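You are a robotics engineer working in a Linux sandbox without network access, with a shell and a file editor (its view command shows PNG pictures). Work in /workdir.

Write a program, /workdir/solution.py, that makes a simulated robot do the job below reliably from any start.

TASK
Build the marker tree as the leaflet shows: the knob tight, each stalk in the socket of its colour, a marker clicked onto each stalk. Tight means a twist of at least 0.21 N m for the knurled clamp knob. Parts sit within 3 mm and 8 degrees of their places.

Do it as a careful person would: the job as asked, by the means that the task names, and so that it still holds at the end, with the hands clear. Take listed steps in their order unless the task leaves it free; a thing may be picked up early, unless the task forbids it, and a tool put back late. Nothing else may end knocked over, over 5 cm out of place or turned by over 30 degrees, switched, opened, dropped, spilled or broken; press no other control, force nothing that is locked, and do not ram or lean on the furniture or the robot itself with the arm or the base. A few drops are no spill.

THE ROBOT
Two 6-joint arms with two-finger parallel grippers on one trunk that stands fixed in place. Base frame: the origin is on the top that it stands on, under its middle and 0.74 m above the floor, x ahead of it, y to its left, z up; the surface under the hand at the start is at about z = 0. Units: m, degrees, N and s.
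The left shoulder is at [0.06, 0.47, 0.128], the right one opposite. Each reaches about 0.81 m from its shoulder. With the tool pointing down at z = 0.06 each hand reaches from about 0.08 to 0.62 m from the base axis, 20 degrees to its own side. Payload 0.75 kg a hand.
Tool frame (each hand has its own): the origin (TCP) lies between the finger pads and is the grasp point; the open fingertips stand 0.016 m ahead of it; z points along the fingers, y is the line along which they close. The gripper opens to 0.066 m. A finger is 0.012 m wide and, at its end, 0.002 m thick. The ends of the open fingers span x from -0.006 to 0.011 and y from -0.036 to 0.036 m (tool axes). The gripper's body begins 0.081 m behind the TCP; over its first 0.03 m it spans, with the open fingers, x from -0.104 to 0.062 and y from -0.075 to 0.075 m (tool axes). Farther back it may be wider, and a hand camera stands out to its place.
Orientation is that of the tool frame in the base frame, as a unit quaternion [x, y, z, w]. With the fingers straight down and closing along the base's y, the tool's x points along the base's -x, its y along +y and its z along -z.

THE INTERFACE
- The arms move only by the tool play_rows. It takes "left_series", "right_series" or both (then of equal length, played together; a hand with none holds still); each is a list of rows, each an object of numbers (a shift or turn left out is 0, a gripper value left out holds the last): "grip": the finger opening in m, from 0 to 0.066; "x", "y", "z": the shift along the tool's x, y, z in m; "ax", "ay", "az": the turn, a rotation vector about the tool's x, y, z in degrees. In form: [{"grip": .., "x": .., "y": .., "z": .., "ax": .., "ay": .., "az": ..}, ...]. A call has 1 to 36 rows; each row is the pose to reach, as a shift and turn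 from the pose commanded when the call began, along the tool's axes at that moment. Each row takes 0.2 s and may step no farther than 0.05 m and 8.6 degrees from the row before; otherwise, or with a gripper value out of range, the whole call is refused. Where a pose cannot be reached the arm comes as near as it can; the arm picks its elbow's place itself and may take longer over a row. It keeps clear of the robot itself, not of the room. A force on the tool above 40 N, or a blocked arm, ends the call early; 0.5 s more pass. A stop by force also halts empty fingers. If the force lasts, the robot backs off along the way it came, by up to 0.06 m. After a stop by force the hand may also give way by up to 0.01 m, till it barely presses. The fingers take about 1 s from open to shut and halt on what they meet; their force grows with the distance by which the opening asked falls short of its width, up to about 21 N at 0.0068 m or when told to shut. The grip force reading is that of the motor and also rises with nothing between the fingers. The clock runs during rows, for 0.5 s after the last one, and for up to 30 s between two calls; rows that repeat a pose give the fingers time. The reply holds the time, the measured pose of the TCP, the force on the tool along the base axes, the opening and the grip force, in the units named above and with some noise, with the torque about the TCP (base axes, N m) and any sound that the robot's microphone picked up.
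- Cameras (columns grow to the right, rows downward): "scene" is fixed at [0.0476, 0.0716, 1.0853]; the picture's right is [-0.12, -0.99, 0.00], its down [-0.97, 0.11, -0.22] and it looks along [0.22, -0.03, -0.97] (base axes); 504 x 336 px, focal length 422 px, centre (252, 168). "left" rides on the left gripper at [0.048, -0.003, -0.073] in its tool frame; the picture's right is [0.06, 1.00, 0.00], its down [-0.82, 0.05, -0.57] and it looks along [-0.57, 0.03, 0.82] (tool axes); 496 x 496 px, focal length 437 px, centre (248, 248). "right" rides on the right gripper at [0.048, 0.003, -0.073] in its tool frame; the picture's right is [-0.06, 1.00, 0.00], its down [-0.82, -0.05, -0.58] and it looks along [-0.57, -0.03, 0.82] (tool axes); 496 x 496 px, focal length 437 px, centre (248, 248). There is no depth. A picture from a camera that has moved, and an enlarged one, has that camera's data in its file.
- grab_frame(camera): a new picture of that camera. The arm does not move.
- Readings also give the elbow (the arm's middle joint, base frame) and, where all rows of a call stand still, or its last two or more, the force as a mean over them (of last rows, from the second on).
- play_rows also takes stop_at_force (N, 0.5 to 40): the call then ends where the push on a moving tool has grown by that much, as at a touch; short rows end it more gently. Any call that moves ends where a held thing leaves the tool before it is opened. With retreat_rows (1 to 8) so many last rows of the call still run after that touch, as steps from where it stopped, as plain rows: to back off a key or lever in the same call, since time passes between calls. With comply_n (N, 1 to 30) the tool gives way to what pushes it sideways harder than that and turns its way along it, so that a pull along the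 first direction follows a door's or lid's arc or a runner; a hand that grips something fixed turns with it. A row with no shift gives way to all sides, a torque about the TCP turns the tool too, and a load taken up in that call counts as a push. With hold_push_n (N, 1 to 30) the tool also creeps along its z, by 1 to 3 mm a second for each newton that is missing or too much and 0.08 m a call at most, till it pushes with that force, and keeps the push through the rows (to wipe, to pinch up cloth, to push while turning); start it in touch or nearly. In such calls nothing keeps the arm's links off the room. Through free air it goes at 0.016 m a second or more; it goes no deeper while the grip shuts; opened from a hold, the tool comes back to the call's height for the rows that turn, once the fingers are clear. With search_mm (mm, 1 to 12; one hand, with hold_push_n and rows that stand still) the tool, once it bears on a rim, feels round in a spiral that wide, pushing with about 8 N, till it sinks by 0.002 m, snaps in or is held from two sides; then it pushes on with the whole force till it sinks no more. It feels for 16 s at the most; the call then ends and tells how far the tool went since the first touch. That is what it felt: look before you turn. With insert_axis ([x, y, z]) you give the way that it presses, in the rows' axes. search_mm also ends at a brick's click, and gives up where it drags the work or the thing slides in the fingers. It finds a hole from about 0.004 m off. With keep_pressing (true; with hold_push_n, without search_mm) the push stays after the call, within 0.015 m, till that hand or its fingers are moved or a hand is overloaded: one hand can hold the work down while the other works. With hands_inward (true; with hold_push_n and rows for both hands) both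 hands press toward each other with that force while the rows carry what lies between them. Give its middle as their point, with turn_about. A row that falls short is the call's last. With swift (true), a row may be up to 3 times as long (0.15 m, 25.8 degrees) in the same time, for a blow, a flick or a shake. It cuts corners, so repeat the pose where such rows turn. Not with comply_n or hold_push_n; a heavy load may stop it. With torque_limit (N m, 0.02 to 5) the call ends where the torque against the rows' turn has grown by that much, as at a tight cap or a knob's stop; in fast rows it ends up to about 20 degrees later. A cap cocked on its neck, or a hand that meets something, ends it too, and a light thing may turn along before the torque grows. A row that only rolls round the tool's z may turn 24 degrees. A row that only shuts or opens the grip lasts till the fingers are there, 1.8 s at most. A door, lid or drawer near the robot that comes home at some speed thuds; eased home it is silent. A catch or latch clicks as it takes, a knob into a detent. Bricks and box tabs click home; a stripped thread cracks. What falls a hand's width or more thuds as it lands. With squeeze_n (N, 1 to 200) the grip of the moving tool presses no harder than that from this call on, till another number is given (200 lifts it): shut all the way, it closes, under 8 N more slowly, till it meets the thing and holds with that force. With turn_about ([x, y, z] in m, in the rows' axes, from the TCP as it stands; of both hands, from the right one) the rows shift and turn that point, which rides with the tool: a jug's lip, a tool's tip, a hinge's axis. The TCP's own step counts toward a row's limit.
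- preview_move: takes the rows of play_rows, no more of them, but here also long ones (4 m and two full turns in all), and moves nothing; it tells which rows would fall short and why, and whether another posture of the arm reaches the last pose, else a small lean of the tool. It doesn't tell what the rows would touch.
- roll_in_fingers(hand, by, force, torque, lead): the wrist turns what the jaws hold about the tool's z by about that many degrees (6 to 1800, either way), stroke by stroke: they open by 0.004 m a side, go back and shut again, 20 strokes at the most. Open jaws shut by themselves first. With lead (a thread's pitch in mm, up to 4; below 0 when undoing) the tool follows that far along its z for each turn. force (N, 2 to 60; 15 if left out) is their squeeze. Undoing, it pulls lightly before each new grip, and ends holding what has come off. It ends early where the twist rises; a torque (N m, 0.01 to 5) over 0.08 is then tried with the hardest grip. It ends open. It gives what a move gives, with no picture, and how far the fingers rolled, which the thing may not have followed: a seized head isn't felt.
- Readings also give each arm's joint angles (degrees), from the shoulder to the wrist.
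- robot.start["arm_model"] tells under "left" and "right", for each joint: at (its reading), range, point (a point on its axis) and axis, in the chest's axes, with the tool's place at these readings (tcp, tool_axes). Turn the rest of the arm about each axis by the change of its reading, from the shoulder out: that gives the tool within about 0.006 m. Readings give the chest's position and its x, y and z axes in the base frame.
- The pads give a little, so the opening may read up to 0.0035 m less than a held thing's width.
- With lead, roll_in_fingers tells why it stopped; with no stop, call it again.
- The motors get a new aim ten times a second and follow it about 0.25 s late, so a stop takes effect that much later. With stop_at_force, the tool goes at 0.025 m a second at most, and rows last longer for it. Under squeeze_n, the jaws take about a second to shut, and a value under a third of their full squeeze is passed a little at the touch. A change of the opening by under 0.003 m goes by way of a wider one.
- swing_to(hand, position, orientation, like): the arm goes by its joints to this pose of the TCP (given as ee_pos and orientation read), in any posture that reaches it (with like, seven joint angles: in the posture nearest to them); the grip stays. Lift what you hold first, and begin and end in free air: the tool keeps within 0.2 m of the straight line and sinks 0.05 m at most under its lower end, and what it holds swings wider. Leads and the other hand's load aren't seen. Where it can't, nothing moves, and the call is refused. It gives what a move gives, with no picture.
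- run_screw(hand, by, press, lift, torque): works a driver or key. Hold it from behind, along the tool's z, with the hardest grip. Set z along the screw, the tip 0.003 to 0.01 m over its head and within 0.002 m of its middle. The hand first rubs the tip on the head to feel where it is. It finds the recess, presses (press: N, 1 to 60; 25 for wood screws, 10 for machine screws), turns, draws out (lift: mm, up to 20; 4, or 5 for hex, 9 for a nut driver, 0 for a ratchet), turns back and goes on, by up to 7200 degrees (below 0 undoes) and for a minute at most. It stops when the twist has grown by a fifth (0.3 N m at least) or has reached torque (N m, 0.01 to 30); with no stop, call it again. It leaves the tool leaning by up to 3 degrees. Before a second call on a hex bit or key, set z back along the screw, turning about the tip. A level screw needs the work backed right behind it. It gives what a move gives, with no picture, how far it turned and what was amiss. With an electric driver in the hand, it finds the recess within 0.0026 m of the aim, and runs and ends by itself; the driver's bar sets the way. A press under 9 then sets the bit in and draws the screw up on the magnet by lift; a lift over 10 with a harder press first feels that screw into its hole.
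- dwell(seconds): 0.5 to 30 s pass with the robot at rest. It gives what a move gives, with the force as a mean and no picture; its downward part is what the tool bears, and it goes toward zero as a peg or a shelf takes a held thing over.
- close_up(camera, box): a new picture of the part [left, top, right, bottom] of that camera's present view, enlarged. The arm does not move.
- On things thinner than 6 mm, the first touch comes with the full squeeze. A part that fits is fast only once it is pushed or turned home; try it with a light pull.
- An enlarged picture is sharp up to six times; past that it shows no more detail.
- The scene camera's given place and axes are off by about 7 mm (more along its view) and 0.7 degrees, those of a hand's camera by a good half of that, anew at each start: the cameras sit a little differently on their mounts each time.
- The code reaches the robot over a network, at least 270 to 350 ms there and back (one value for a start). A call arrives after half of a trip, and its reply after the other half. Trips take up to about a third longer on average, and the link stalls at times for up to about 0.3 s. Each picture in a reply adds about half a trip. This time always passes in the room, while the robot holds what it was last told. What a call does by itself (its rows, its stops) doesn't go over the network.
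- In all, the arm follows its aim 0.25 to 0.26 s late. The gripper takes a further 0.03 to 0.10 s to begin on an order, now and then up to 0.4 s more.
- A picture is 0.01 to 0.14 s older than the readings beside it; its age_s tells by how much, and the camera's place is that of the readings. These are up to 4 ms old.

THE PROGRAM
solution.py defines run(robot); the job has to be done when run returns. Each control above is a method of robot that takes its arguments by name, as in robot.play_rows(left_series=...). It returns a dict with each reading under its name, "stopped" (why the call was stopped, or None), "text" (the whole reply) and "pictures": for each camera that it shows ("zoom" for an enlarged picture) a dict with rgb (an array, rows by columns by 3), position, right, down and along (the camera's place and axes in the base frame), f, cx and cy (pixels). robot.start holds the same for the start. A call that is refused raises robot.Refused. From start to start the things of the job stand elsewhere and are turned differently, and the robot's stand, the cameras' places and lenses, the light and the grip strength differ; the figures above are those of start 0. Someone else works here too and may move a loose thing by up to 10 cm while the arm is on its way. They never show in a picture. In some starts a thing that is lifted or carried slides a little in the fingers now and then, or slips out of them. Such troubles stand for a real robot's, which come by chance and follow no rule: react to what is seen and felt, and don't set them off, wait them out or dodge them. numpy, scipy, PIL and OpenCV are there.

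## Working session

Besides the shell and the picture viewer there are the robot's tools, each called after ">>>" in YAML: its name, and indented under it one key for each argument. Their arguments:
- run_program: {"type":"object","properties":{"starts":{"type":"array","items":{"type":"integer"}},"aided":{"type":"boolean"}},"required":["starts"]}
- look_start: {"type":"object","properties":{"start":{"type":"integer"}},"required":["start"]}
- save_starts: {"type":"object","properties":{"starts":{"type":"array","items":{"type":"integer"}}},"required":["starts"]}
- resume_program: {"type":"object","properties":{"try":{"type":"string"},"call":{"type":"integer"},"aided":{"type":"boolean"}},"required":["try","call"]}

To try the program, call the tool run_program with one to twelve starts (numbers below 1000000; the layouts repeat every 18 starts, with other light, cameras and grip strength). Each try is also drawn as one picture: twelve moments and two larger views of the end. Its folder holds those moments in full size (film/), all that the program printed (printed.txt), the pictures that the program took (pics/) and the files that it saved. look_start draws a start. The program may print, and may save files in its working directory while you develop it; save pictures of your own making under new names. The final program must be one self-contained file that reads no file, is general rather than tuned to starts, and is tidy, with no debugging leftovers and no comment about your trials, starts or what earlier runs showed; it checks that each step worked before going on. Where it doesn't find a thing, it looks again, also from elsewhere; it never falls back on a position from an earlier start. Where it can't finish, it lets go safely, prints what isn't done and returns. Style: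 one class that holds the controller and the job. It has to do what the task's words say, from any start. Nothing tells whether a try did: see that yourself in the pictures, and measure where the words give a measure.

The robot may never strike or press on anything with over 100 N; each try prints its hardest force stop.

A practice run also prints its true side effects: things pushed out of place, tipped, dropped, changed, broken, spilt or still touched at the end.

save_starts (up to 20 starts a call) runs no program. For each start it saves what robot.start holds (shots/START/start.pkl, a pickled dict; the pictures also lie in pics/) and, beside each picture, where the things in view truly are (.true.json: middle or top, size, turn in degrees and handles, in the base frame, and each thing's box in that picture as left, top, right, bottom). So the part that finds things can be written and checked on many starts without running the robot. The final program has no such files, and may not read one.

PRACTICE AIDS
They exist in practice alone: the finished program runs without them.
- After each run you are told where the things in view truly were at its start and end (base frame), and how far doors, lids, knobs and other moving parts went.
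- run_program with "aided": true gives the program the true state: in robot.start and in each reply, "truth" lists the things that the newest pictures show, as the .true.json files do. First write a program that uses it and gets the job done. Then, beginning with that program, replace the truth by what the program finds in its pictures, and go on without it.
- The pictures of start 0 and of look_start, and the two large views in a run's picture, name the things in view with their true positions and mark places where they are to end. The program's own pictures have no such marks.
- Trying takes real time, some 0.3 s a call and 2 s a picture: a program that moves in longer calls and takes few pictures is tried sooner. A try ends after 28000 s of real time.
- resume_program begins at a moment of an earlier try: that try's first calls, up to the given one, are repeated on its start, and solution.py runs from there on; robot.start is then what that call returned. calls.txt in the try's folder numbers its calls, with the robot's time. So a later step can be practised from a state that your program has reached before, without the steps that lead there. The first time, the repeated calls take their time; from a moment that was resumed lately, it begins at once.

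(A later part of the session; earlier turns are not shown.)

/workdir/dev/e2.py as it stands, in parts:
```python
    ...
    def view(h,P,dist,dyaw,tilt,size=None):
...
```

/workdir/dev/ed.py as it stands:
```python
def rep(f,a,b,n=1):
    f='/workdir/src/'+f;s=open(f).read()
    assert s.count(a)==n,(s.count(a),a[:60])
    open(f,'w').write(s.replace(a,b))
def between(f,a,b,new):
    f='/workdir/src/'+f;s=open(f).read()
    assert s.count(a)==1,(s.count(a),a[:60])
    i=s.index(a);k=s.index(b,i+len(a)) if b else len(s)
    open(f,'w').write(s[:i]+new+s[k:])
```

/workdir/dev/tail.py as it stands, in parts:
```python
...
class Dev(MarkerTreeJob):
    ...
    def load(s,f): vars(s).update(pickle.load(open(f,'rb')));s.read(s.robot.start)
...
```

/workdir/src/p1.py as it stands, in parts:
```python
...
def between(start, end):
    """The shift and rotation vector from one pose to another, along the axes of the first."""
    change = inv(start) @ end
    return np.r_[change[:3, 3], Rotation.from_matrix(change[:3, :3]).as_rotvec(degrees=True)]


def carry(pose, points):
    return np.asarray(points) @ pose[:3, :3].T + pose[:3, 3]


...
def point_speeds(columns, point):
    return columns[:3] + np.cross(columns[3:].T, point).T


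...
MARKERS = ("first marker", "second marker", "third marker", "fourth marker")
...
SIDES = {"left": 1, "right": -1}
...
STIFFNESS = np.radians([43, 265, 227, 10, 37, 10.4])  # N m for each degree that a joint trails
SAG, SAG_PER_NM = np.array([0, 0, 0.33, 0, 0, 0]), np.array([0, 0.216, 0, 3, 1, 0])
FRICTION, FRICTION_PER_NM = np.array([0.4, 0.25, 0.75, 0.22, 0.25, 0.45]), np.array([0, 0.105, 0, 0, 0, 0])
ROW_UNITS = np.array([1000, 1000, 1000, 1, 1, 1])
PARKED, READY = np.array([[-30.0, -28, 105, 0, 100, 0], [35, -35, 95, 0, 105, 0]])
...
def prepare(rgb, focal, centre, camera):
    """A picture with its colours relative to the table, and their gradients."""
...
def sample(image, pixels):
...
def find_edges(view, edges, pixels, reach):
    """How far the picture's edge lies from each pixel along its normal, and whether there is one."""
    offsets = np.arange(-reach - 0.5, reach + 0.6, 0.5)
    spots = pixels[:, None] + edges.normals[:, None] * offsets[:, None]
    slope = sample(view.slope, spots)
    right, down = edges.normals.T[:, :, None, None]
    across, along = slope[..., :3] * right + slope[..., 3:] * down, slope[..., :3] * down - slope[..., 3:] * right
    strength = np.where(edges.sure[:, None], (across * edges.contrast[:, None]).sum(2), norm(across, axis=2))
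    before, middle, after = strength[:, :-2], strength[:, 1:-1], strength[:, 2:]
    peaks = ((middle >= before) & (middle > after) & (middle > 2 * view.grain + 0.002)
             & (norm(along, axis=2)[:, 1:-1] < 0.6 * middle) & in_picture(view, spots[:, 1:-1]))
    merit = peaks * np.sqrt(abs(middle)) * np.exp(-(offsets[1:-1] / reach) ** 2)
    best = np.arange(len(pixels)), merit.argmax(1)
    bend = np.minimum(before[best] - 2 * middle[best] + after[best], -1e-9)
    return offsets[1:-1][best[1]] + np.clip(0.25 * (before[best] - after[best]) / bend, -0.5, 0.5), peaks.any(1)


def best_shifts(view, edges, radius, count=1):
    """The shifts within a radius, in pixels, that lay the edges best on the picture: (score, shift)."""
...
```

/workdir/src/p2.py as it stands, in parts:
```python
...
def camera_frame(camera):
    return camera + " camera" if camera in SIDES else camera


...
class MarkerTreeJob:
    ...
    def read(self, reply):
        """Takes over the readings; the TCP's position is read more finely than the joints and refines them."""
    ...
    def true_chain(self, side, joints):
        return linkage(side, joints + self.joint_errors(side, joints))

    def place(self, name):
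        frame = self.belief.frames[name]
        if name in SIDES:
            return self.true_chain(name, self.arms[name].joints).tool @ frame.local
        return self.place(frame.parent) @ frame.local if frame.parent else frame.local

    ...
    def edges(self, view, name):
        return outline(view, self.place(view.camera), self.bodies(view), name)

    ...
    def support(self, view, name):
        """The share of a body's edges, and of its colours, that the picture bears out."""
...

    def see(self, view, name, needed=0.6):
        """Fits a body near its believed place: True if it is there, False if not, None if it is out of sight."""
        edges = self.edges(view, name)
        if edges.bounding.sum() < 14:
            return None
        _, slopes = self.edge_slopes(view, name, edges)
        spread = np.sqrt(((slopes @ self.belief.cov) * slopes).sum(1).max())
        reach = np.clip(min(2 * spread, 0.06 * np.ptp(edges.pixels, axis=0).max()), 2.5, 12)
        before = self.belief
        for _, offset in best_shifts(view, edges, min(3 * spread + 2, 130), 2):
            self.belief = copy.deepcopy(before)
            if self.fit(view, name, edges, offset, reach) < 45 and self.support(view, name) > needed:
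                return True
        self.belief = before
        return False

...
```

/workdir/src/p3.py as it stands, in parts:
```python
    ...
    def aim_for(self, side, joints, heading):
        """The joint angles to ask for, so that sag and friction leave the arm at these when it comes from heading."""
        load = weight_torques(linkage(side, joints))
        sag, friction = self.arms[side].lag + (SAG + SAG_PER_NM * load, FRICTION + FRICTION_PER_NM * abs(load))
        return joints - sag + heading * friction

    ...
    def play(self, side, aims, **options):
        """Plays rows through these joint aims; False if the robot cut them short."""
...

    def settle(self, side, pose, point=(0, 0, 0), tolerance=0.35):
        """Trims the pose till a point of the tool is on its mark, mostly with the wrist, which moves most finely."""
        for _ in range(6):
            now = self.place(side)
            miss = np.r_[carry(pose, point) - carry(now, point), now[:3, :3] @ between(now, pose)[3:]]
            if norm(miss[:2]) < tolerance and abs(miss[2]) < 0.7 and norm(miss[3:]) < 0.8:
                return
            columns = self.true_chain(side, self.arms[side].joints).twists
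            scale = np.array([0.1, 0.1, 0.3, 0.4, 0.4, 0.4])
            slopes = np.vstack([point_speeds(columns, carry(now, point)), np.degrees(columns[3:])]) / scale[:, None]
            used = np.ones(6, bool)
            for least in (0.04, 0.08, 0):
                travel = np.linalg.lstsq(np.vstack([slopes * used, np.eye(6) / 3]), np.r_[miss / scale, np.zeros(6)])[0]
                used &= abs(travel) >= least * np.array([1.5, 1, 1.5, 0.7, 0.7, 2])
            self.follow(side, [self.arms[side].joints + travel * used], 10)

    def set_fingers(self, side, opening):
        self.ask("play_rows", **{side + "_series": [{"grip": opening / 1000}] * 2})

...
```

View /workdir/v/m.png

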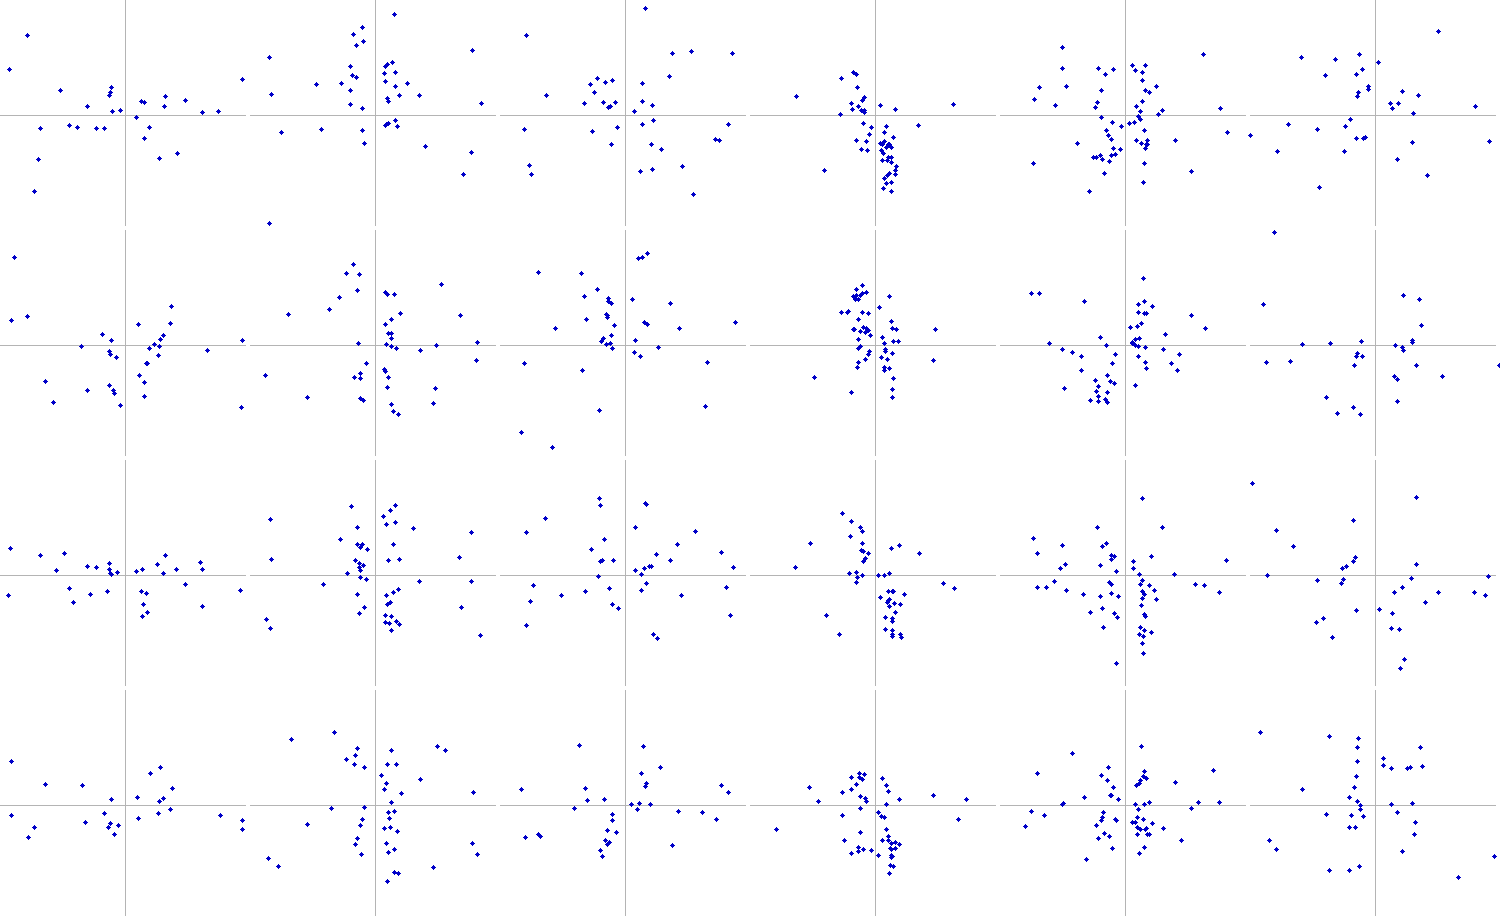

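```bash
cd /workdir/dev; cat > /tmp/e.py <<'E'
from ed import *
rep('p1.py','''    slope = sample(view.slope, spots)
''','''    tangents = edges.normals[:, None, ::-1] * (1, -1)
    slope = np.mean([sample(view.slope, spots + along * tangents) for along in (-2, 0, 2)], axis=0)
''')
rep('p1.py','(middle > 2 * view.grain + 0.002)','(middle > 1.2 * view.grain + 0.002)')
rep('p2.py','.max()), 2.5, 12)','.max()), 2.5, 30)')
rep('p2.py','''        for _, offset in best_shifts(view, edges, min(3 * spread + 2, 130), 2):''','''        for offset in [offset for _, offset in best_shifts(view, edges, min(3 * spread + 2, 130), 2)] + [np.zeros(2)]:''')
rep('p2.py','''    def see(self, view, name, needed=0.6):''','''    def see(self, view, name):''')
rep('p2.py','''        before = self.belief
        for offset''','''        before, needed = self.belief, 0.8 if name in SIDES else 0.6
        for offset''')
between('p1.py','SAG, SAG_PER_NM =','ROW_UNITS','''SAG, SAG_PER_NM = np.array([0.04, 0.05, 0.3, 0, 0.12, 0]), np.array([0, 0.17, 0.03, 2.9, 0.7, 0])
FRICTION, FRICTION_PER_NM = np.array([0.28, 0.13, 0.52, 0.12, 0.16, 0.33]), np.array([0, 0.105, 0, 0, 0, 0])
''')
between('p3.py','    def settle(','    def set_fingers','''    def settle(self, side, pose, point=(0, 0, 0), tolerance=0.45):
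        """Creeps up till a point of the tool is on its mark, mostly with the wrist, which moves most finely."""
        arm = self.arms[side]
        aim, heading = self.aim_for(side, arm.joints, 0), np.zeros(6)
        scale = np.array([0.1, 0.1, 0.5, 0.6, 0.6, 0.6])
        for _ in range(7):
            now = self.place(side)
            miss = np.r_[carry(pose, point) - carry(now, point), now[:3, :3] @ between(now, pose)[3:]]
            if norm(miss[:2]) < tolerance and abs(miss[2]) < 1 and norm(miss[3:]) < 1.2:
                return
            columns = self.true_chain(side, arm.joints).twists
            slopes = np.vstack([point_speeds(columns, carry(now, point)), np.degrees(columns[3:])]) / scale[:, None]
            used = np.ones(6, bool)
            for least in (0.5, 1, 0):
                travel = np.linalg.lstsq(np.vstack([slopes * used, np.eye(6) / 2]), np.r_[miss / scale, np.zeros(6)])[0]
                used &= abs(travel) >= least * np.array([0.15, 0.1, 0.2, 0.04, 0.04, 0.3])
            turned = np.where(used, np.sign(travel), heading)
            aim = aim + 0.85 * travel * used + 0.8 * (self.aim_for(side, arm.joints, turned) - self.aim_for(side, arm.joints, heading))
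            heading = turned
            self.play(side, [aim])

''')
E
PYTHONPATH=/workdir/dev python3 /tmp/e.py; cat >> t0.py <<'E'
def at(run,n):
    d=glob.glob(f'/workdir/runs/{run}*')[0];L=pickle.load(open(d+'/log.pkl','rb'))
    j=MarkerTreeJob(SimpleNamespace(start=L[0][2]));vars(j).update(pickle.load(open(d+'/s%03d.pkl'%n,'rb')))
    c=L[n][1]['camera'];p=L[n][2]['pictures'][c];j.log=L
    return j,prepare(p['rgb'],p['f'],(p['cx'],p['cy']),camera_frame(c))
E
cat > t9.py <<'E'
exec(open('/workdir/dev/t0.py').read())
from mont import mont
o=[]
for s in range(18):
    r=pickle.load(open(f'/workdir/shots/{s}/start.pkl','rb'));j=MarkerTreeJob(SimpleNamespace(start=r))
    for c in SIDES:
        p=r['pictures'][c];v=prepare(p['rgb'],p['f'],(p['cx'],p['cy']),c+' camera');o.append('%s%.2f'%(str(j.see(v,c))[0],j.support(v,c)))
print(*o)
j,v=at('008_start13',16);print(j.see(v,'right'),j.support(v,'right'),j.belief.errors[j.slots['right camera']])
j,v=at('008_start13',22)
for m in ('rack',)+MARKERS: print(j.see(v,m),'%.2f'%j.support(v,m),end='; ')
E
export OMP_NUM_THREADS=1 OPENBLAS_NUM_THREADS=1; python3 t9.py; echo; grep "find.*marker" ../runs/008_start16/dev.txt; grep "see.*marker" ../runs/008_start16/dev.txt | cut -c1-70
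```

```text
T1.00 T0.84 T1.00 T0.88 T0.98 T0.98 T1.00 T0.97 F0.16 T0.97 T0.94 T0.98 T0.95 T0.99 T0.91 T1.00 T0.99 T0.86 T0.99 T0.97 T0.98 T0.98 T0.97 T0.99 T0.99 T0.97 T1.00 T0.86 T1.00 T0.98 T0.87 T0.84 T0.99 T0.99 F0.37 T1.00
True 0.8985507246376812 [ 1.6  1.3 -7.   0.6  0.2 -0. ]
True 0.94; True 0.69; True 0.67; True 0.75; True 0.84; 
[14 t13 r35]   find s first marker True [ 136.3 -137.7    0. ] tilt 0 sup 1.00
[14 t13 r36]   find s second marker False
[16 t43 r53]   find r second marker False
[18 t50 r63]   find r second marker True [150.4  42.3  -0. ] tilt 0 sup 0.95
[18 t50 r65]   find r third marker False
[20 t61 r74]   find r third marker False
[22 t68 r81]   find r third marker True [ 380.9 -185.    -0.1] tilt 0 sup 0.79
[22 t68 r83]   find r fourth marker False
[25 t81 r94]   find l fourth marker True [452.6 213.2   6.7] tilt 74 sup 0.67
[25 t81 r92]   see l second marker True sup 0.92 chi 7 [-1.5  0.9  0.4
[25 t81 r92]   see l third marker True sup 0.78 chi 3 [-0.5 -0.2 -0.1 
[27 t89 r100]   see l fourth marker False sup 0.29 chi 0 [-0.  0.  0. 
[29 t95 r106]   see l first marker False sup -1.00 chi 150 [-0.  0. -0
[29 t95 r106]   see l second marker True sup 0.94 chi 0 [-0.   0.1 -0.
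[29 t95 r106]   see l third marker True sup 0.91 chi 0 [-0.1 -0.1 -0.1
[31 t101 r113]   see l fourth marker False sup 0.45 chi 5 [ 0.  0.  0.
```

```bash
cd /workdir; wc -l src/*.py dev/*.py; cat src/p1.py
```

```text
   455 src/p1.py
   330 src/p2.py
   236 src/p3.py
    65 src/p4.py
     3 src/p9.py
    20 dev/c0.py
    21 dev/e1.py
    28 dev/e2.py
    28 dev/e3.py
    10 dev/e4.py
     6 dev/e5.py
     9 dev/ed.py
    16 dev/f0.py
    56 dev/f1.py
    11 dev/fr1.py
    27 dev/geo1.py
    94 dev/geo2.py
   106 dev/geo3.py
    18 dev/h0.py
    12 dev/j1.py
    21 dev/kin1.py
    19 dev/kin2.py
    71 dev/lib0.py
     7 dev/m.py
    25 dev/mont.py
     7 dev/s0.py
     8 dev/s1.py
    22 dev/s2.py
    30 dev/t0.py
    17 dev/t1.py
    15 dev/t2.py
    12 dev/t3.py
     7 dev/t4.py
    30 dev/t5.py
    12 dev/t6.py
     9 dev/t7.py
    22 dev/t8.py
    11 dev/t9.py
    58 dev/tail.py
   163 dev/vis0.py
  2117 total
"""Builds the marker tree: cross, washer and knob onto the foot, then the stalks and the markers.

Every part has a small model of rods, boxes and balls. The edges of these models are fitted to the
pictures, and one Kalman filter keeps the places of the parts together with the errors of the arms
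and cameras. Lengths are in mm and angles in degrees; poses are 4 x 4 matrices.
"""
import copy
import itertools
from types import SimpleNamespace

import cv2
import numpy as np
from numpy.linalg import inv, norm
from scipy.spatial import ConvexHull
from scipy.spatial.transform import Rotation

X, Y, Z = np.eye(3)


# ---------------------------------------------------------------------------------------- poses

def shift(x=0.0, y=0.0, z=0.0):
    pose = np.eye(4)
    pose[:3, 3] = x, y, z
    return pose


def turn(axis, degrees):
    x, y, z = axis
    skew = np.array([[0, -z, y], [z, 0, -x], [-y, x, 0]])
    angle = np.radians(degrees)
    pose = np.eye(4)
    pose[:3, :3] += np.sin(angle) * skew + (1 - np.cos(angle)) * skew @ skew
    return pose


def step(motion):
    """The pose for a shift and a rotation vector."""
    angle = norm(motion[3:])
    return shift(*motion[:3]) @ turn(motion[3:] / max(angle, 1e-12), angle)


def between(start, end):
    """The shift and rotation vector from one pose to another, along the axes of the first."""
    change = inv(start) @ end
    return np.r_[change[:3, 3], Rotation.from_matrix(change[:3, :3]).as_rotvec(degrees=True)]


def carry(pose, points):
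    return np.asarray(points) @ pose[:3, :3].T + pose[:3, 3]


def unit(vectors):
    return vectors / (norm(vectors, axis=-1, keepdims=True) + 1e-9)


def angle_between(first, second):
    return np.degrees(np.arccos(np.clip(first @ second, -1, 1)))


def twists(axes, points):
    """Columns of (speed at the origin, spin) for one degree about each axis through its point."""
    spins = np.radians(axes)
    return np.hstack([np.cross(points, spins), spins]).T


def point_speeds(columns, point):
    return columns[:3] + np.cross(columns[3:].T, point).T


# --------------------------------------------------------------------------------------- solids

COLOURS = {
    "table": (1, 1, 1), "paper": (1.05, 1.05, 1.05), "panel": (1.06, 1.06, 1.06),
    "black": (0.28, 0.28, 0.28), "hole": (0.16, 0.16, 0.16), "slate": (0.42, 0.43, 0.46),
    "metal": (0.75, 0.75, 0.75), "grey": (0.92, 0.93, 0.95), "wood": (0.54, 0.41, 0.34),
    "red": (0.77, 0.34, 0.33), "yellow": (1, 0.86, 0.4), "green": (0.35, 0.6, 0.41),
    "blue": (0.34, 0.47, 0.78),
}


def tones(rgb):
    """Brightness, red against green and yellow against blue, of colours relative to the table."""
    mix = np.array([[1 / 3, 0.8, 0.4], [1 / 3, -0.8, 0.4], [1 / 3, 0, -0.8]], np.float32)
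    return np.sqrt(np.asarray(rgb, np.float32) + 0.02) @ mix


def wedge(corners, colour="black"):
    """A convex solid between two four-sided faces."""
    corners = np.array(corners, float)
    planes = np.unique(ConvexHull(corners).equations.round(6), axis=0)
    return SimpleNamespace(corners=corners, planes=planes, radius=0, tone=tones(COLOURS[colour]))


def box(x0, x1, y0, y1, z0, z1, colour="black"):
    plan = ((x0, y0), (x1, y0), (x1, y1), (x0, y1))
    return wedge([(x, y, z) for z in (z0, z1) for x, y in plan], colour)


def rod(radius, z0, z1, colour, x=0, y=0):
    solid = box(x - radius, x + radius, y - radius, y + radius, z0, z1, colour)
    solid.planes = np.array([[0, 0, -1, z0], [0, 0, 1, -z1]], float)
    solid.radius, solid.centre, solid.round = radius, solid.corners.mean(0), X + Y
    return solid


def ball(radius, z, colour):
    solid = rod(radius, z - radius, z + radius, colour)
    solid.round = X + Y + Z
    return solid


def hole(radius, z, x=0, y=0):
    return rod(radius, z - 0.01, z + 0.01, "hole", x, y)


def gap(solid, points):
    """How far each point lies outside the solid, at the least."""
    gaps = (solid.planes[:, :3] @ points.T + solid.planes[:, 3:]).max(0)
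    if solid.radius:
        gaps = np.maximum(gaps, norm((points - solid.centre) * solid.round, axis=1) - solid.radius)
    return gaps


def skin(solid):
    """Points spread over the surface of the solid."""
    low, high = solid.corners.min(0), solid.corners.max(0)
    spacing = np.clip((high - low).max() / 20, 3, 14)
    grid = [np.linspace(a, b, 2 * int((b - a) / spacing / 2 + 0.5) + 1) for a, b in zip(low, high)]
    points = np.stack(np.meshgrid(*grid), -1).reshape(-1, 3)
    return points[abs(gap(solid, points)) < spacing / 2]


def pierce(solid, eye, rays):
    """How far each ray goes until it enters the solid, and the normal there."""
    slopes = rays @ solid.planes[:, :3].T + 1e-12
    crossings = -(solid.planes[:, :3] @ eye + solid.planes[:, 3]) / slopes
    entries = np.where(slopes < 0, crossings, -np.inf)
    near, far = entries.max(1), np.where(slopes > 0, crossings, np.inf).min(1)
    normals = solid.planes[entries.argmax(1), :3]
    if solid.radius:
        start, ways = (eye - solid.centre) * solid.round, rays * solid.round
        a, b = (ways ** 2).sum(1) + 1e-12, ways @ start
        root = np.sqrt(np.maximum(b * b - a * (start @ start - solid.radius ** 2), 0))
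        entry = (-b - root) / a
        normals = np.where((entry > near)[:, None], unit(start + ways * entry[:, None]), normals)
        near, far = np.maximum(near, entry), np.minimum(far, (root - b) / a)
    return np.where((near > 0) & (near < far), near, np.inf), normals


def rims(solid, eye, spacing):
    """Rows of (point, direction) along every line of the solid that may show as an edge."""
    def line(start, end):
        count = int(norm(end - start) / spacing)
        share = (np.arange(count)[:, None] + 0.5) / max(count, 1)
        return np.hstack([start + (end - start) * share, np.tile(unit(end - start), (count, 1))])

    def circle(centre, radius, first, second):
        angles = np.linspace(0, 2 * np.pi, int(6.3 * radius / spacing) + 4, endpoint=False)[:, None]
        cos, sin = np.cos(angles), np.sin(angles)
        return np.hstack([centre + radius * (first * cos + second * sin), second * cos - first * sin])

    if not solid.radius:
        pairs = [(i + k, (i + 1) % 4 + k) for k in (0, 4) for i in range(4)] + [(i, i + 4) for i in range(4)]
        return np.vstack([line(solid.corners[i], solid.corners[j]) for i, j in pairs])
    away = (eye - solid.centre) * solid.round
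    cos = min(solid.radius / (norm(away) + 1e-9), 1)
    middle = solid.centre + unit(away) * solid.radius * cos
    width, across = solid.radius * np.sqrt(1 - cos ** 2), unit(np.cross(away + 1e-6 * X, Z))
    if solid.round[2]:
        return circle(middle, width, across, unit(np.cross(away, across)))
    half = Z * np.ptp(solid.corners[:, 2]) / 2
    parts = [circle(solid.centre + half, solid.radius, X, Y)]
    if half[2] > 0.1:
        parts.append(circle(solid.centre - half, solid.radius, X, Y))
        parts += [line(foot - half, foot + half) for foot in (middle + across * width, middle - across * width)]
    return np.vstack(parts)


# ------------------------------------------------------------------------------------ the parts

SOCKETS = {"red": (85, 0), "yellow": (0, -52), "blue": (-72, 0), "green": (0, 60)}
RACK_HOLES = {"red": (26, 33), "yellow": (-26, 33), "blue": (78, 33), "green": (-78, 33)}
STALK_LENGTHS = {"red": 68.5, "yellow": 88.5, "blue": 108.5, "green": 128.5}
MARKERS = ("first marker", "second marker", "third marker", "fourth marker")
POST_TOP, BOSS_TOP, STUD_TOP = 49, 58, 76
HUB_TOP, SOCKET_TOP, WASHER_TOP, KNOB_TOP, PEG_LENGTH, BALL_CENTRE = 10, 22, 9, 16, 16, 20.3

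MODELS = {
    "foot": [rod(60, 0, 16, "slate"), rod(14, 16, POST_TOP, "metal"),
             box(-6, 6, -6, 6, POST_TOP, BOSS_TOP, "metal"), rod(3.9, BOSS_TOP, STUD_TOP, "metal")],
    "cross": [box(6.3, 16, -16, 16, 0, HUB_TOP), box(-16, -6.3, -16, 16, 0, HUB_TOP),
              box(-7, 7, 6.3, 16, 0, HUB_TOP), box(-7, 7, -16, -6.3, 0, HUB_TOP),
              box(15, 85, -8.9, 8.9, 0, HUB_TOP), box(-72, -15, -8.9, 8.9, 0, HUB_TOP),
              box(-8.9, 8.9, 15, 60, 0, HUB_TOP), box(-8.9, 8.9, -52, -15, 0, HUB_TOP)]
    + [solid for colour, (x, y) in SOCKETS.items() for solid in (
        rod(11, 0, 4, "black", x, y), rod(11, 4, SOCKET_TOP, colour, x, y),
        hole(4.3, SOCKET_TOP, x, y))],
    "washer": [rod(14, 0, WASHER_TOP, "metal"), hole(4.4, WASHER_TOP)],
    "knob": [rod(11, 0, 4, "black"), rod(14.7, 4, KNOB_TOP, "black"), hole(4.2, KNOB_TOP)],
    "rack": [box(-102, 102, -50, 50, 0, 6, "wood"), box(-102, 102, 15, 50, 6, 20, "wood")],
    "leaflet": [box(-210, 210, 0, 302, -1, 0, "paper"), rod(34, 0, 0.15, "slate", 147, 62)]
    + [box(x, x + 101, y, y + 131.5, 0, 0.1, "panel" if (i + j) % 2 else "table")
       for i, x in enumerate((-202, -101, 0, 101)) for j, y in enumerate((7, 138.5))],
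    **{colour: [rod(3.8, 0, PEG_LENGTH, "metal"), rod(7.25, PEG_LENGTH, 45.5, colour),
                rod(3.5, 45.5, length - 6, "black"), rod(2.4, length - 6, length, "metal")]
       for colour, length in STALK_LENGTHS.items()},
    **{name: [rod(6.7, 0, 12, "black"), ball(12.5, BALL_CENTRE, "grey")] for name in MARKERS},
}
SKINS = {name: np.vstack([skin(solid) for solid in solids]) for name, solids in MODELS.items()}


# ------------------------------------------------------------------------------------- the arms

SIDES = {"left": 1, "right": -1}
FULL_OPENING = 66
LOWEST, HIGHEST = np.array([[-170, -100, 6, -170, 0, -170], [170, 67, 174, 170, 122, 170]])
STIFFNESS = np.radians([43, 265, 227, 10, 37, 10.4])  # N m for each degree that a joint trails
SAG, SAG_PER_NM = np.array([0.04, 0.05, 0.3, 0, 0.12, 0]), np.array([0, 0.17, 0.03, 2.9, 0.7, 0])
FRICTION, FRICTION_PER_NM = np.array([0.28, 0.13, 0.52, 0.12, 0.16, 0.33]), np.array([0, 0.105, 0, 0, 0, 0])
ROW_UNITS = np.array([1000, 1000, 1000, 1, 1, 1])
PARKED, READY = np.array([[-30.0, -28, 105, 0, 100, 0], [35, -35, 95, 0, 105, 0]])
FIXTURES = np.vstack([skin(solid) for solid in [rod(50, 0, 95, "black")] + [
    solid for y in (470, -470) for solid in (rod(98, 0, 14, "black", 60, y), rod(62, 0, 140, "black", 60, y),
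                                             box(-130, 0, y - 50, y + 50, 0, 65))]])
HAND_BODY = [box(-20, 20, -76, 76, -100, -70), box(20, 62, -14, 14, -100, -70),
             box(-70, -20, -30, 30, -140, -90), box(-128, -70, -30, 30, -140, -90),
             box(-45, 25, -35, 35, -215, -100)]
FOREARM = [box(-25, 25, -35, 35, -200, 100)]


def fingers(opening):
    """The fingertips as the hand's camera sees them."""
    corners = ((7.35, 0, 16), (-2.35, 0, 16), (-2.35, 2.05, 16), (7.4, 2.05, 16),
               (21.5, 0, -62), (-17, 0, -62), (-17, 45, -62), (21.5, 45, -62))
    return [wedge([(x, sign * (opening / 2 + y), z) for x, y, z in corners]) for sign in (-1, 1)]


def finger_room(opening):
    """The room that the whole fingers take up."""
    sections = ((17, -3, 8, 2), (-2, -7, 11, 12), (-45, -30, 32, 27), (-70, -30, 32, 27))
    faces = [np.array([(x0, 0, z), (x1, 0, z), (x1, y, z), (x0, y, z)]) + Y * opening / 2 for z, x0, x1, y in sections]
    return [wedge(np.vstack(pair) * (1, sign, 1)) for pair in zip(faces, faces[1:]) for sign in (-1, 1)]


def camera_mount(side):
    return shift(48, -3 * SIDES[side], -73) @ turn(Z, -90 - 3.45 * SIDES[side]) @ turn(X, 35.08) @ turn(Z, 180)


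def linkage(side, joints):
    """The poses of the six links and the TCP, and the twists of the joints."""
    roll = -SIDES[side] * Z
    axes = (roll, Y, Y, roll, Y, roll)
    offsets = ((60, 470 * SIDES[side], 128), (0, 0, 0), (60, 0, 300), (0, 0, 200), (0, 0, 100), (0, 0, 105))
    poses = [np.eye(4)]
    for axis, offset, angle in zip(axes, offsets, joints):
        poses.append(poses[-1] @ shift(*offset) @ turn(axis, angle))
    links = np.array(poses[1:])
    columns = twists(np.einsum("nij,nj->ni", links[:, :3, :3], axes), links[:, :3, 3])
    return SimpleNamespace(links=links, tool=links[5] @ shift(z=95), twists=columns)


def joints_for(side, pose):
    """The joint angles for a pose of the TCP, elbow up; None beyond the arm's length."""
    sign = SIDES[side]
    x, y, z = carry(pose, (0, 0, -200)) - (60, 470 * sign, 128)
    upper, lean = np.hypot(60, 300), np.arctan2(60, 300)
    cos = (x * x + y * y + z * z - upper ** 2 - 300 ** 2) / (600 * upper)
    if abs(cos) > 1:
        return None
    bend, waist = np.arccos(cos), np.arctan2(y, x)
    shoulder = np.arctan2(np.hypot(x, y), z) - lean - np.arctan2(300 * np.sin(bend), upper + 300 * cos)
    wrist = turn(Y, -np.degrees(shoulder + bend + lean)) @ turn(Z, -np.degrees(waist)) @ pose
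    return np.degrees([-sign * waist, shoulder, bend + lean, -sign * np.arctan2(wrist[1, 2], wrist[0, 2]),
                       np.arccos(np.clip(wrist[2, 2], -1, 1)), -sign * np.arctan2(wrist[2, 1], -wrist[2, 0])])


def other_side(side):
    return "right" if side == "left" else "left"


def reach_of(side, joints):
    chain = linkage(side, joints)
    return max(norm(chain.tool[:2, 3] - chain.links[0, :2, 3]), 150)


def limb_points(chain, last):
    """Points along the arm from the shoulder to one of its links."""
    corners = [chain.links[1, :3, 3], carry(chain.links[1], 300 * Z), *chain.links[2:last + 1, :3, 3]]
    return np.vstack([np.linspace(start, end, int(norm(end - start) / 20) + 2) for start, end in zip(corners, corners[1:])])


def torques(chain, point, force):
    """The joint torques (N m) that a force (N) at a point gives."""
    return np.degrees(force @ point_speeds(chain.twists, point)) / 1000


def weight_torques(chain):
    masses = ((1, (30, 0, 150), 0.8), (2, (0, 0, 120), 0.32), (3, (0, 0, 50), 0.41),
              (4, (0, 0, 52), 0.12), (5, (0, 0, -5), 0.55))
    return sum(torques(chain, carry(chain.links[link], centre), -9.81 * mass * Z) * (np.arange(6) <= link)
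               for link, centre, mass in masses)


def pointing_down(heading, tilt=0):
    """The tool's attitude, leaning by tilt towards the heading, with its camera behind it."""
    return turn(Z, heading) @ turn(Y, 180 - tilt)


# ------------------------------------------------------------------------------------- pictures

def prepare(rgb, focal, centre, camera):
    """A picture with its colours relative to the table, and their gradients."""
    smooth = cv2.GaussianBlur(rgb.astype(np.float32), (0, 0), 0.8)
    pixels = smooth[::3, ::3].reshape(-1, 3)
    light = pixels.mean(1)
    bright = (light >= 0.62 * np.percentile(light, 98)) & (np.ptp(pixels, axis=1) < 0.3 * light + 1)
    white = np.median(pixels[bright] if bright.any() else pixels, axis=0) + 1
    tone = tones(smooth / white)
    slope = np.dstack([cv2.Sobel(tone, cv2.CV_32F, dx, 1 - dx, scale=1 / 8) for dx in (1, 0)])
    strength = norm(slope, axis=2, keepdims=True)
    grain = float(np.percentile(strength, 40))
    soft = slope / (strength + 3 * grain + 0.004)
    across, down = soft[..., :3], soft[..., 3:]
    field = np.dstack([soft, (across ** 2 - down ** 2).sum(2), 2 * (across * down).sum(2)])
    return SimpleNamespace(rgb=rgb, focal=focal, centre=np.array(centre, float), camera=camera, tone=tone,
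                           slope=slope, grain=grain, field=cv2.GaussianBlur(field, (0, 0), 1.0),
                           size=np.array(rgb.shape[1::-1]))


def sample(image, pixels):
    flat = (pixels.reshape(-1, 2) - 0.5).astype(np.float32)
    column, row = np.clip(flat, 0, np.array(image.shape[1::-1]) - 1.001).T
    i, j = row.astype(int), column.astype(int)
    down, right = (row - i)[:, None], (column - j)[:, None]
    values = ((image[i, j] * (1 - right) + image[i, j + 1] * right) * (1 - down)
              + (image[i + 1, j] * (1 - right) + image[i + 1, j + 1] * right) * down)
    return values.reshape(*pixels.shape[:-1], image.shape[2])


def in_picture(view, pixels, border=2):
    return ((pixels > border) & (pixels < view.size - border)).all(-1)


def project(view, eye, points):
    local = carry(inv(eye), points)
    return view.centre + view.focal * local[..., :2] / np.maximum(local[..., 2:], 1)


def sight_lines(view, eye, pixels):
    return unit(np.c_[(pixels - view.centre) / view.focal, np.ones(len(pixels))]) @ eye[:3, :3].T


def cast(bodies, origin, rays):
    """What each ray meets first among the bodies, given as name: (pose, solids), and the table."""
    depth = np.where(rays[:, 2] < -0.02, origin[2] / np.maximum(-rays[:, 2], 0.02), 1e5)
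    hits = SimpleNamespace(depth=depth, owner=np.full(len(rays), "table", object), normal=np.tile(Z, (len(rays), 1)),
                           tone=np.tile(tones(COLOURS["table"]), (len(rays), 1)))
    for name, (pose, solids) in bodies.items():
        eye, ways = carry(inv(pose), origin), rays @ pose[:3, :3]
        corners = np.vstack([solid.corners for solid in solids])
        middle = corners.mean(0)
        near = np.flatnonzero(norm(np.cross(ways, middle - eye), axis=1) < norm(corners - middle, axis=1).max())
        for solid in solids if len(near) else ():
            distance, normals = pierce(solid, eye, ways[near])
            first = distance < hits.depth[near]
            chosen = near[first]
            hits.depth[chosen], hits.normal[chosen] = distance[first], normals[first] @ pose[:3, :3].T
            hits.owner[chosen], hits.tone[chosen] = name, solid.tone
    return hits


def outline(view, eye, bodies, name):
    """The edges of a body that should show, each with its step in tone where that is certain."""
    pose, solids = bodies[name]
    origin = eye[:3, 3]
    local = carry(inv(pose), origin)
    extent = norm(np.ptp(np.vstack([solid.corners for solid in solids]), axis=0))
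    lines = np.vstack([rims(solid, local, max(2.5 * norm(local) / view.focal, extent / 130)) for solid in solids])
    lines = lines[in_picture(view, project(view, eye, carry(pose, lines[:, :3])))]
    points = carry(pose, lines[:, :3])
    pixels = project(view, eye, points)
    normals = unit(project(view, eye, carry(pose, lines[:, :3] + 0.05 * lines[:, 3:])) - pixels)[:, ::-1] * (1, -1)
    one, other = (cast(bodies, origin, sight_lines(view, eye, pixels + 0.7 * side * normals)) for side in (1, -1))
    contrast = one.tone - other.tone
    sure = norm(contrast, axis=1) > 0.15
    bounding = norm(contrast, axis=1) > 0
    crease = ((one.normal * other.normal).sum(1) < 0.8) & (one.owner == other.owner)
    keep = (((one.owner == name) | (other.owner == name)) & (bounding | crease)
            & (np.minimum(one.depth, other.depth) > norm(points - origin, axis=1) - 6))
    if name in SIDES:
        keep &= sure
    inner = [(hits, side, keep & (hits.owner == name)) for hits, side in ((one, 2.5), (other, -2.5))]
    return SimpleNamespace(points=lines[keep, :3], pixels=pixels[keep], normals=normals[keep], sure=sure[keep],
                           bounding=bounding[keep], contrast=(unit(contrast) * sure[:, None])[keep],
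                           patches=np.vstack([(pixels + side * normals)[own] for _, side, own in inner]),
                           tones=np.vstack([hits.tone[own] for hits, _, own in inner]))


def likeness(view, edges, offset=0):
    """1 if the picture has the body's colours just inside its edges, less if not."""
    miss = sample(view.tone, edges.patches + offset) - edges.tones
    return min(1, np.mean((abs(miss[:, 0]) < 0.27) & (norm(miss[:, 1:], axis=1) < 0.13)) / 0.75)


def find_edges(view, edges, pixels, reach):
    """How far the picture's edge lies from each pixel along its normal, and whether there is one."""
    offsets = np.arange(-reach - 0.5, reach + 0.6, 0.5)
    spots = pixels[:, None] + edges.normals[:, None] * offsets[:, None]
    tangents = edges.normals[:, None, ::-1] * (1, -1)
    slope = np.mean([sample(view.slope, spots + along * tangents) for along in (-2, 0, 2)], axis=0)
    right, down = edges.normals.T[:, :, None, None]
    across, along = slope[..., :3] * right + slope[..., 3:] * down, slope[..., :3] * down - slope[..., 3:] * right
    strength = np.where(edges.sure[:, None], (across * edges.contrast[:, None]).sum(2), norm(across, axis=2))
    before, middle, after = strength[:, :-2], strength[:, 1:-1], strength[:, 2:]
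    peaks = ((middle >= before) & (middle > after) & (middle > 1.2 * view.grain + 0.002)
             & (norm(along, axis=2)[:, 1:-1] < 0.6 * middle) & in_picture(view, spots[:, 1:-1]))
    merit = peaks * np.sqrt(abs(middle)) * np.exp(-(offsets[1:-1] / reach) ** 2)
    best = np.arange(len(pixels)), merit.argmax(1)
    bend = np.minimum(before[best] - 2 * middle[best] + after[best], -1e-9)
    return offsets[1:-1][best[1]] + np.clip(0.25 * (before[best] - after[best]) / bend, -0.5, 0.5), peaks.any(1)


def best_shifts(view, edges, radius, count=1):
    """The shifts within a radius, in pixels, that lay the edges best on the picture: (score, shift)."""
    chosen = np.flatnonzero(edges.bounding)
    chosen = chosen[::len(chosen) // 150 + 1]
    radius = int(radius) + 1
    right, down = edges.normals[chosen].T[:, :, None]
    unsure = ~edges.sure[chosen, None]
    kernels = np.hstack([edges.contrast[chosen] * right, edges.contrast[chosen] * down,
                         (right ** 2 - down ** 2) * unsure, 2 * right * down * unsure]).astype(np.float32)
    scores = np.zeros((2 * radius + 1, 2 * radius + 1), np.float32)
    for (column, row), kernel in zip(edges.pixels[chosen].astype(int), kernels):
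        top, left = max(row - radius, 0), max(column - radius, 0)
        window = view.field[top:row + radius + 1, left:column + radius + 1] @ kernel
        top, left = top - row + radius, left - column + radius
        scores[top:top + window.shape[0], left:left + window.shape[1]] += window
    peaks = np.argwhere(scores == cv2.dilate(scores, np.ones((7, 7), np.uint8)))
    values = scores[tuple(peaks.T)] / max(len(chosen), 1)
    return [(values[i], peaks[i, ::-1] - radius) for i in np.argsort(-values)[:count]]


def colour_spots(view, colour):
    """The middles of the patches of one of the four colours, in pixels."""
    wanted = tones(COLOURS[colour])
    chroma = view.tone[..., 1:] / view.tone[..., :1]
    strength = norm(chroma, axis=2)
    mask = (strength > 0.55 * norm(wanted[1:]) / wanted[0]) & (chroma @ unit(wanted[1:]) > 0.94 * strength)
    mask = cv2.morphologyEx(mask.astype(np.uint8), cv2.MORPH_OPEN, np.ones((3, 3), np.uint8))
    _, _, stats, middles = cv2.connectedComponentsWithStats(mask)
    largest = 1 + np.argsort(-stats[1:, cv2.CC_STAT_AREA])[:10]
    return middles[largest[stats[largest, cv2.CC_STAT_AREA] >= 12]] + 0.5
```

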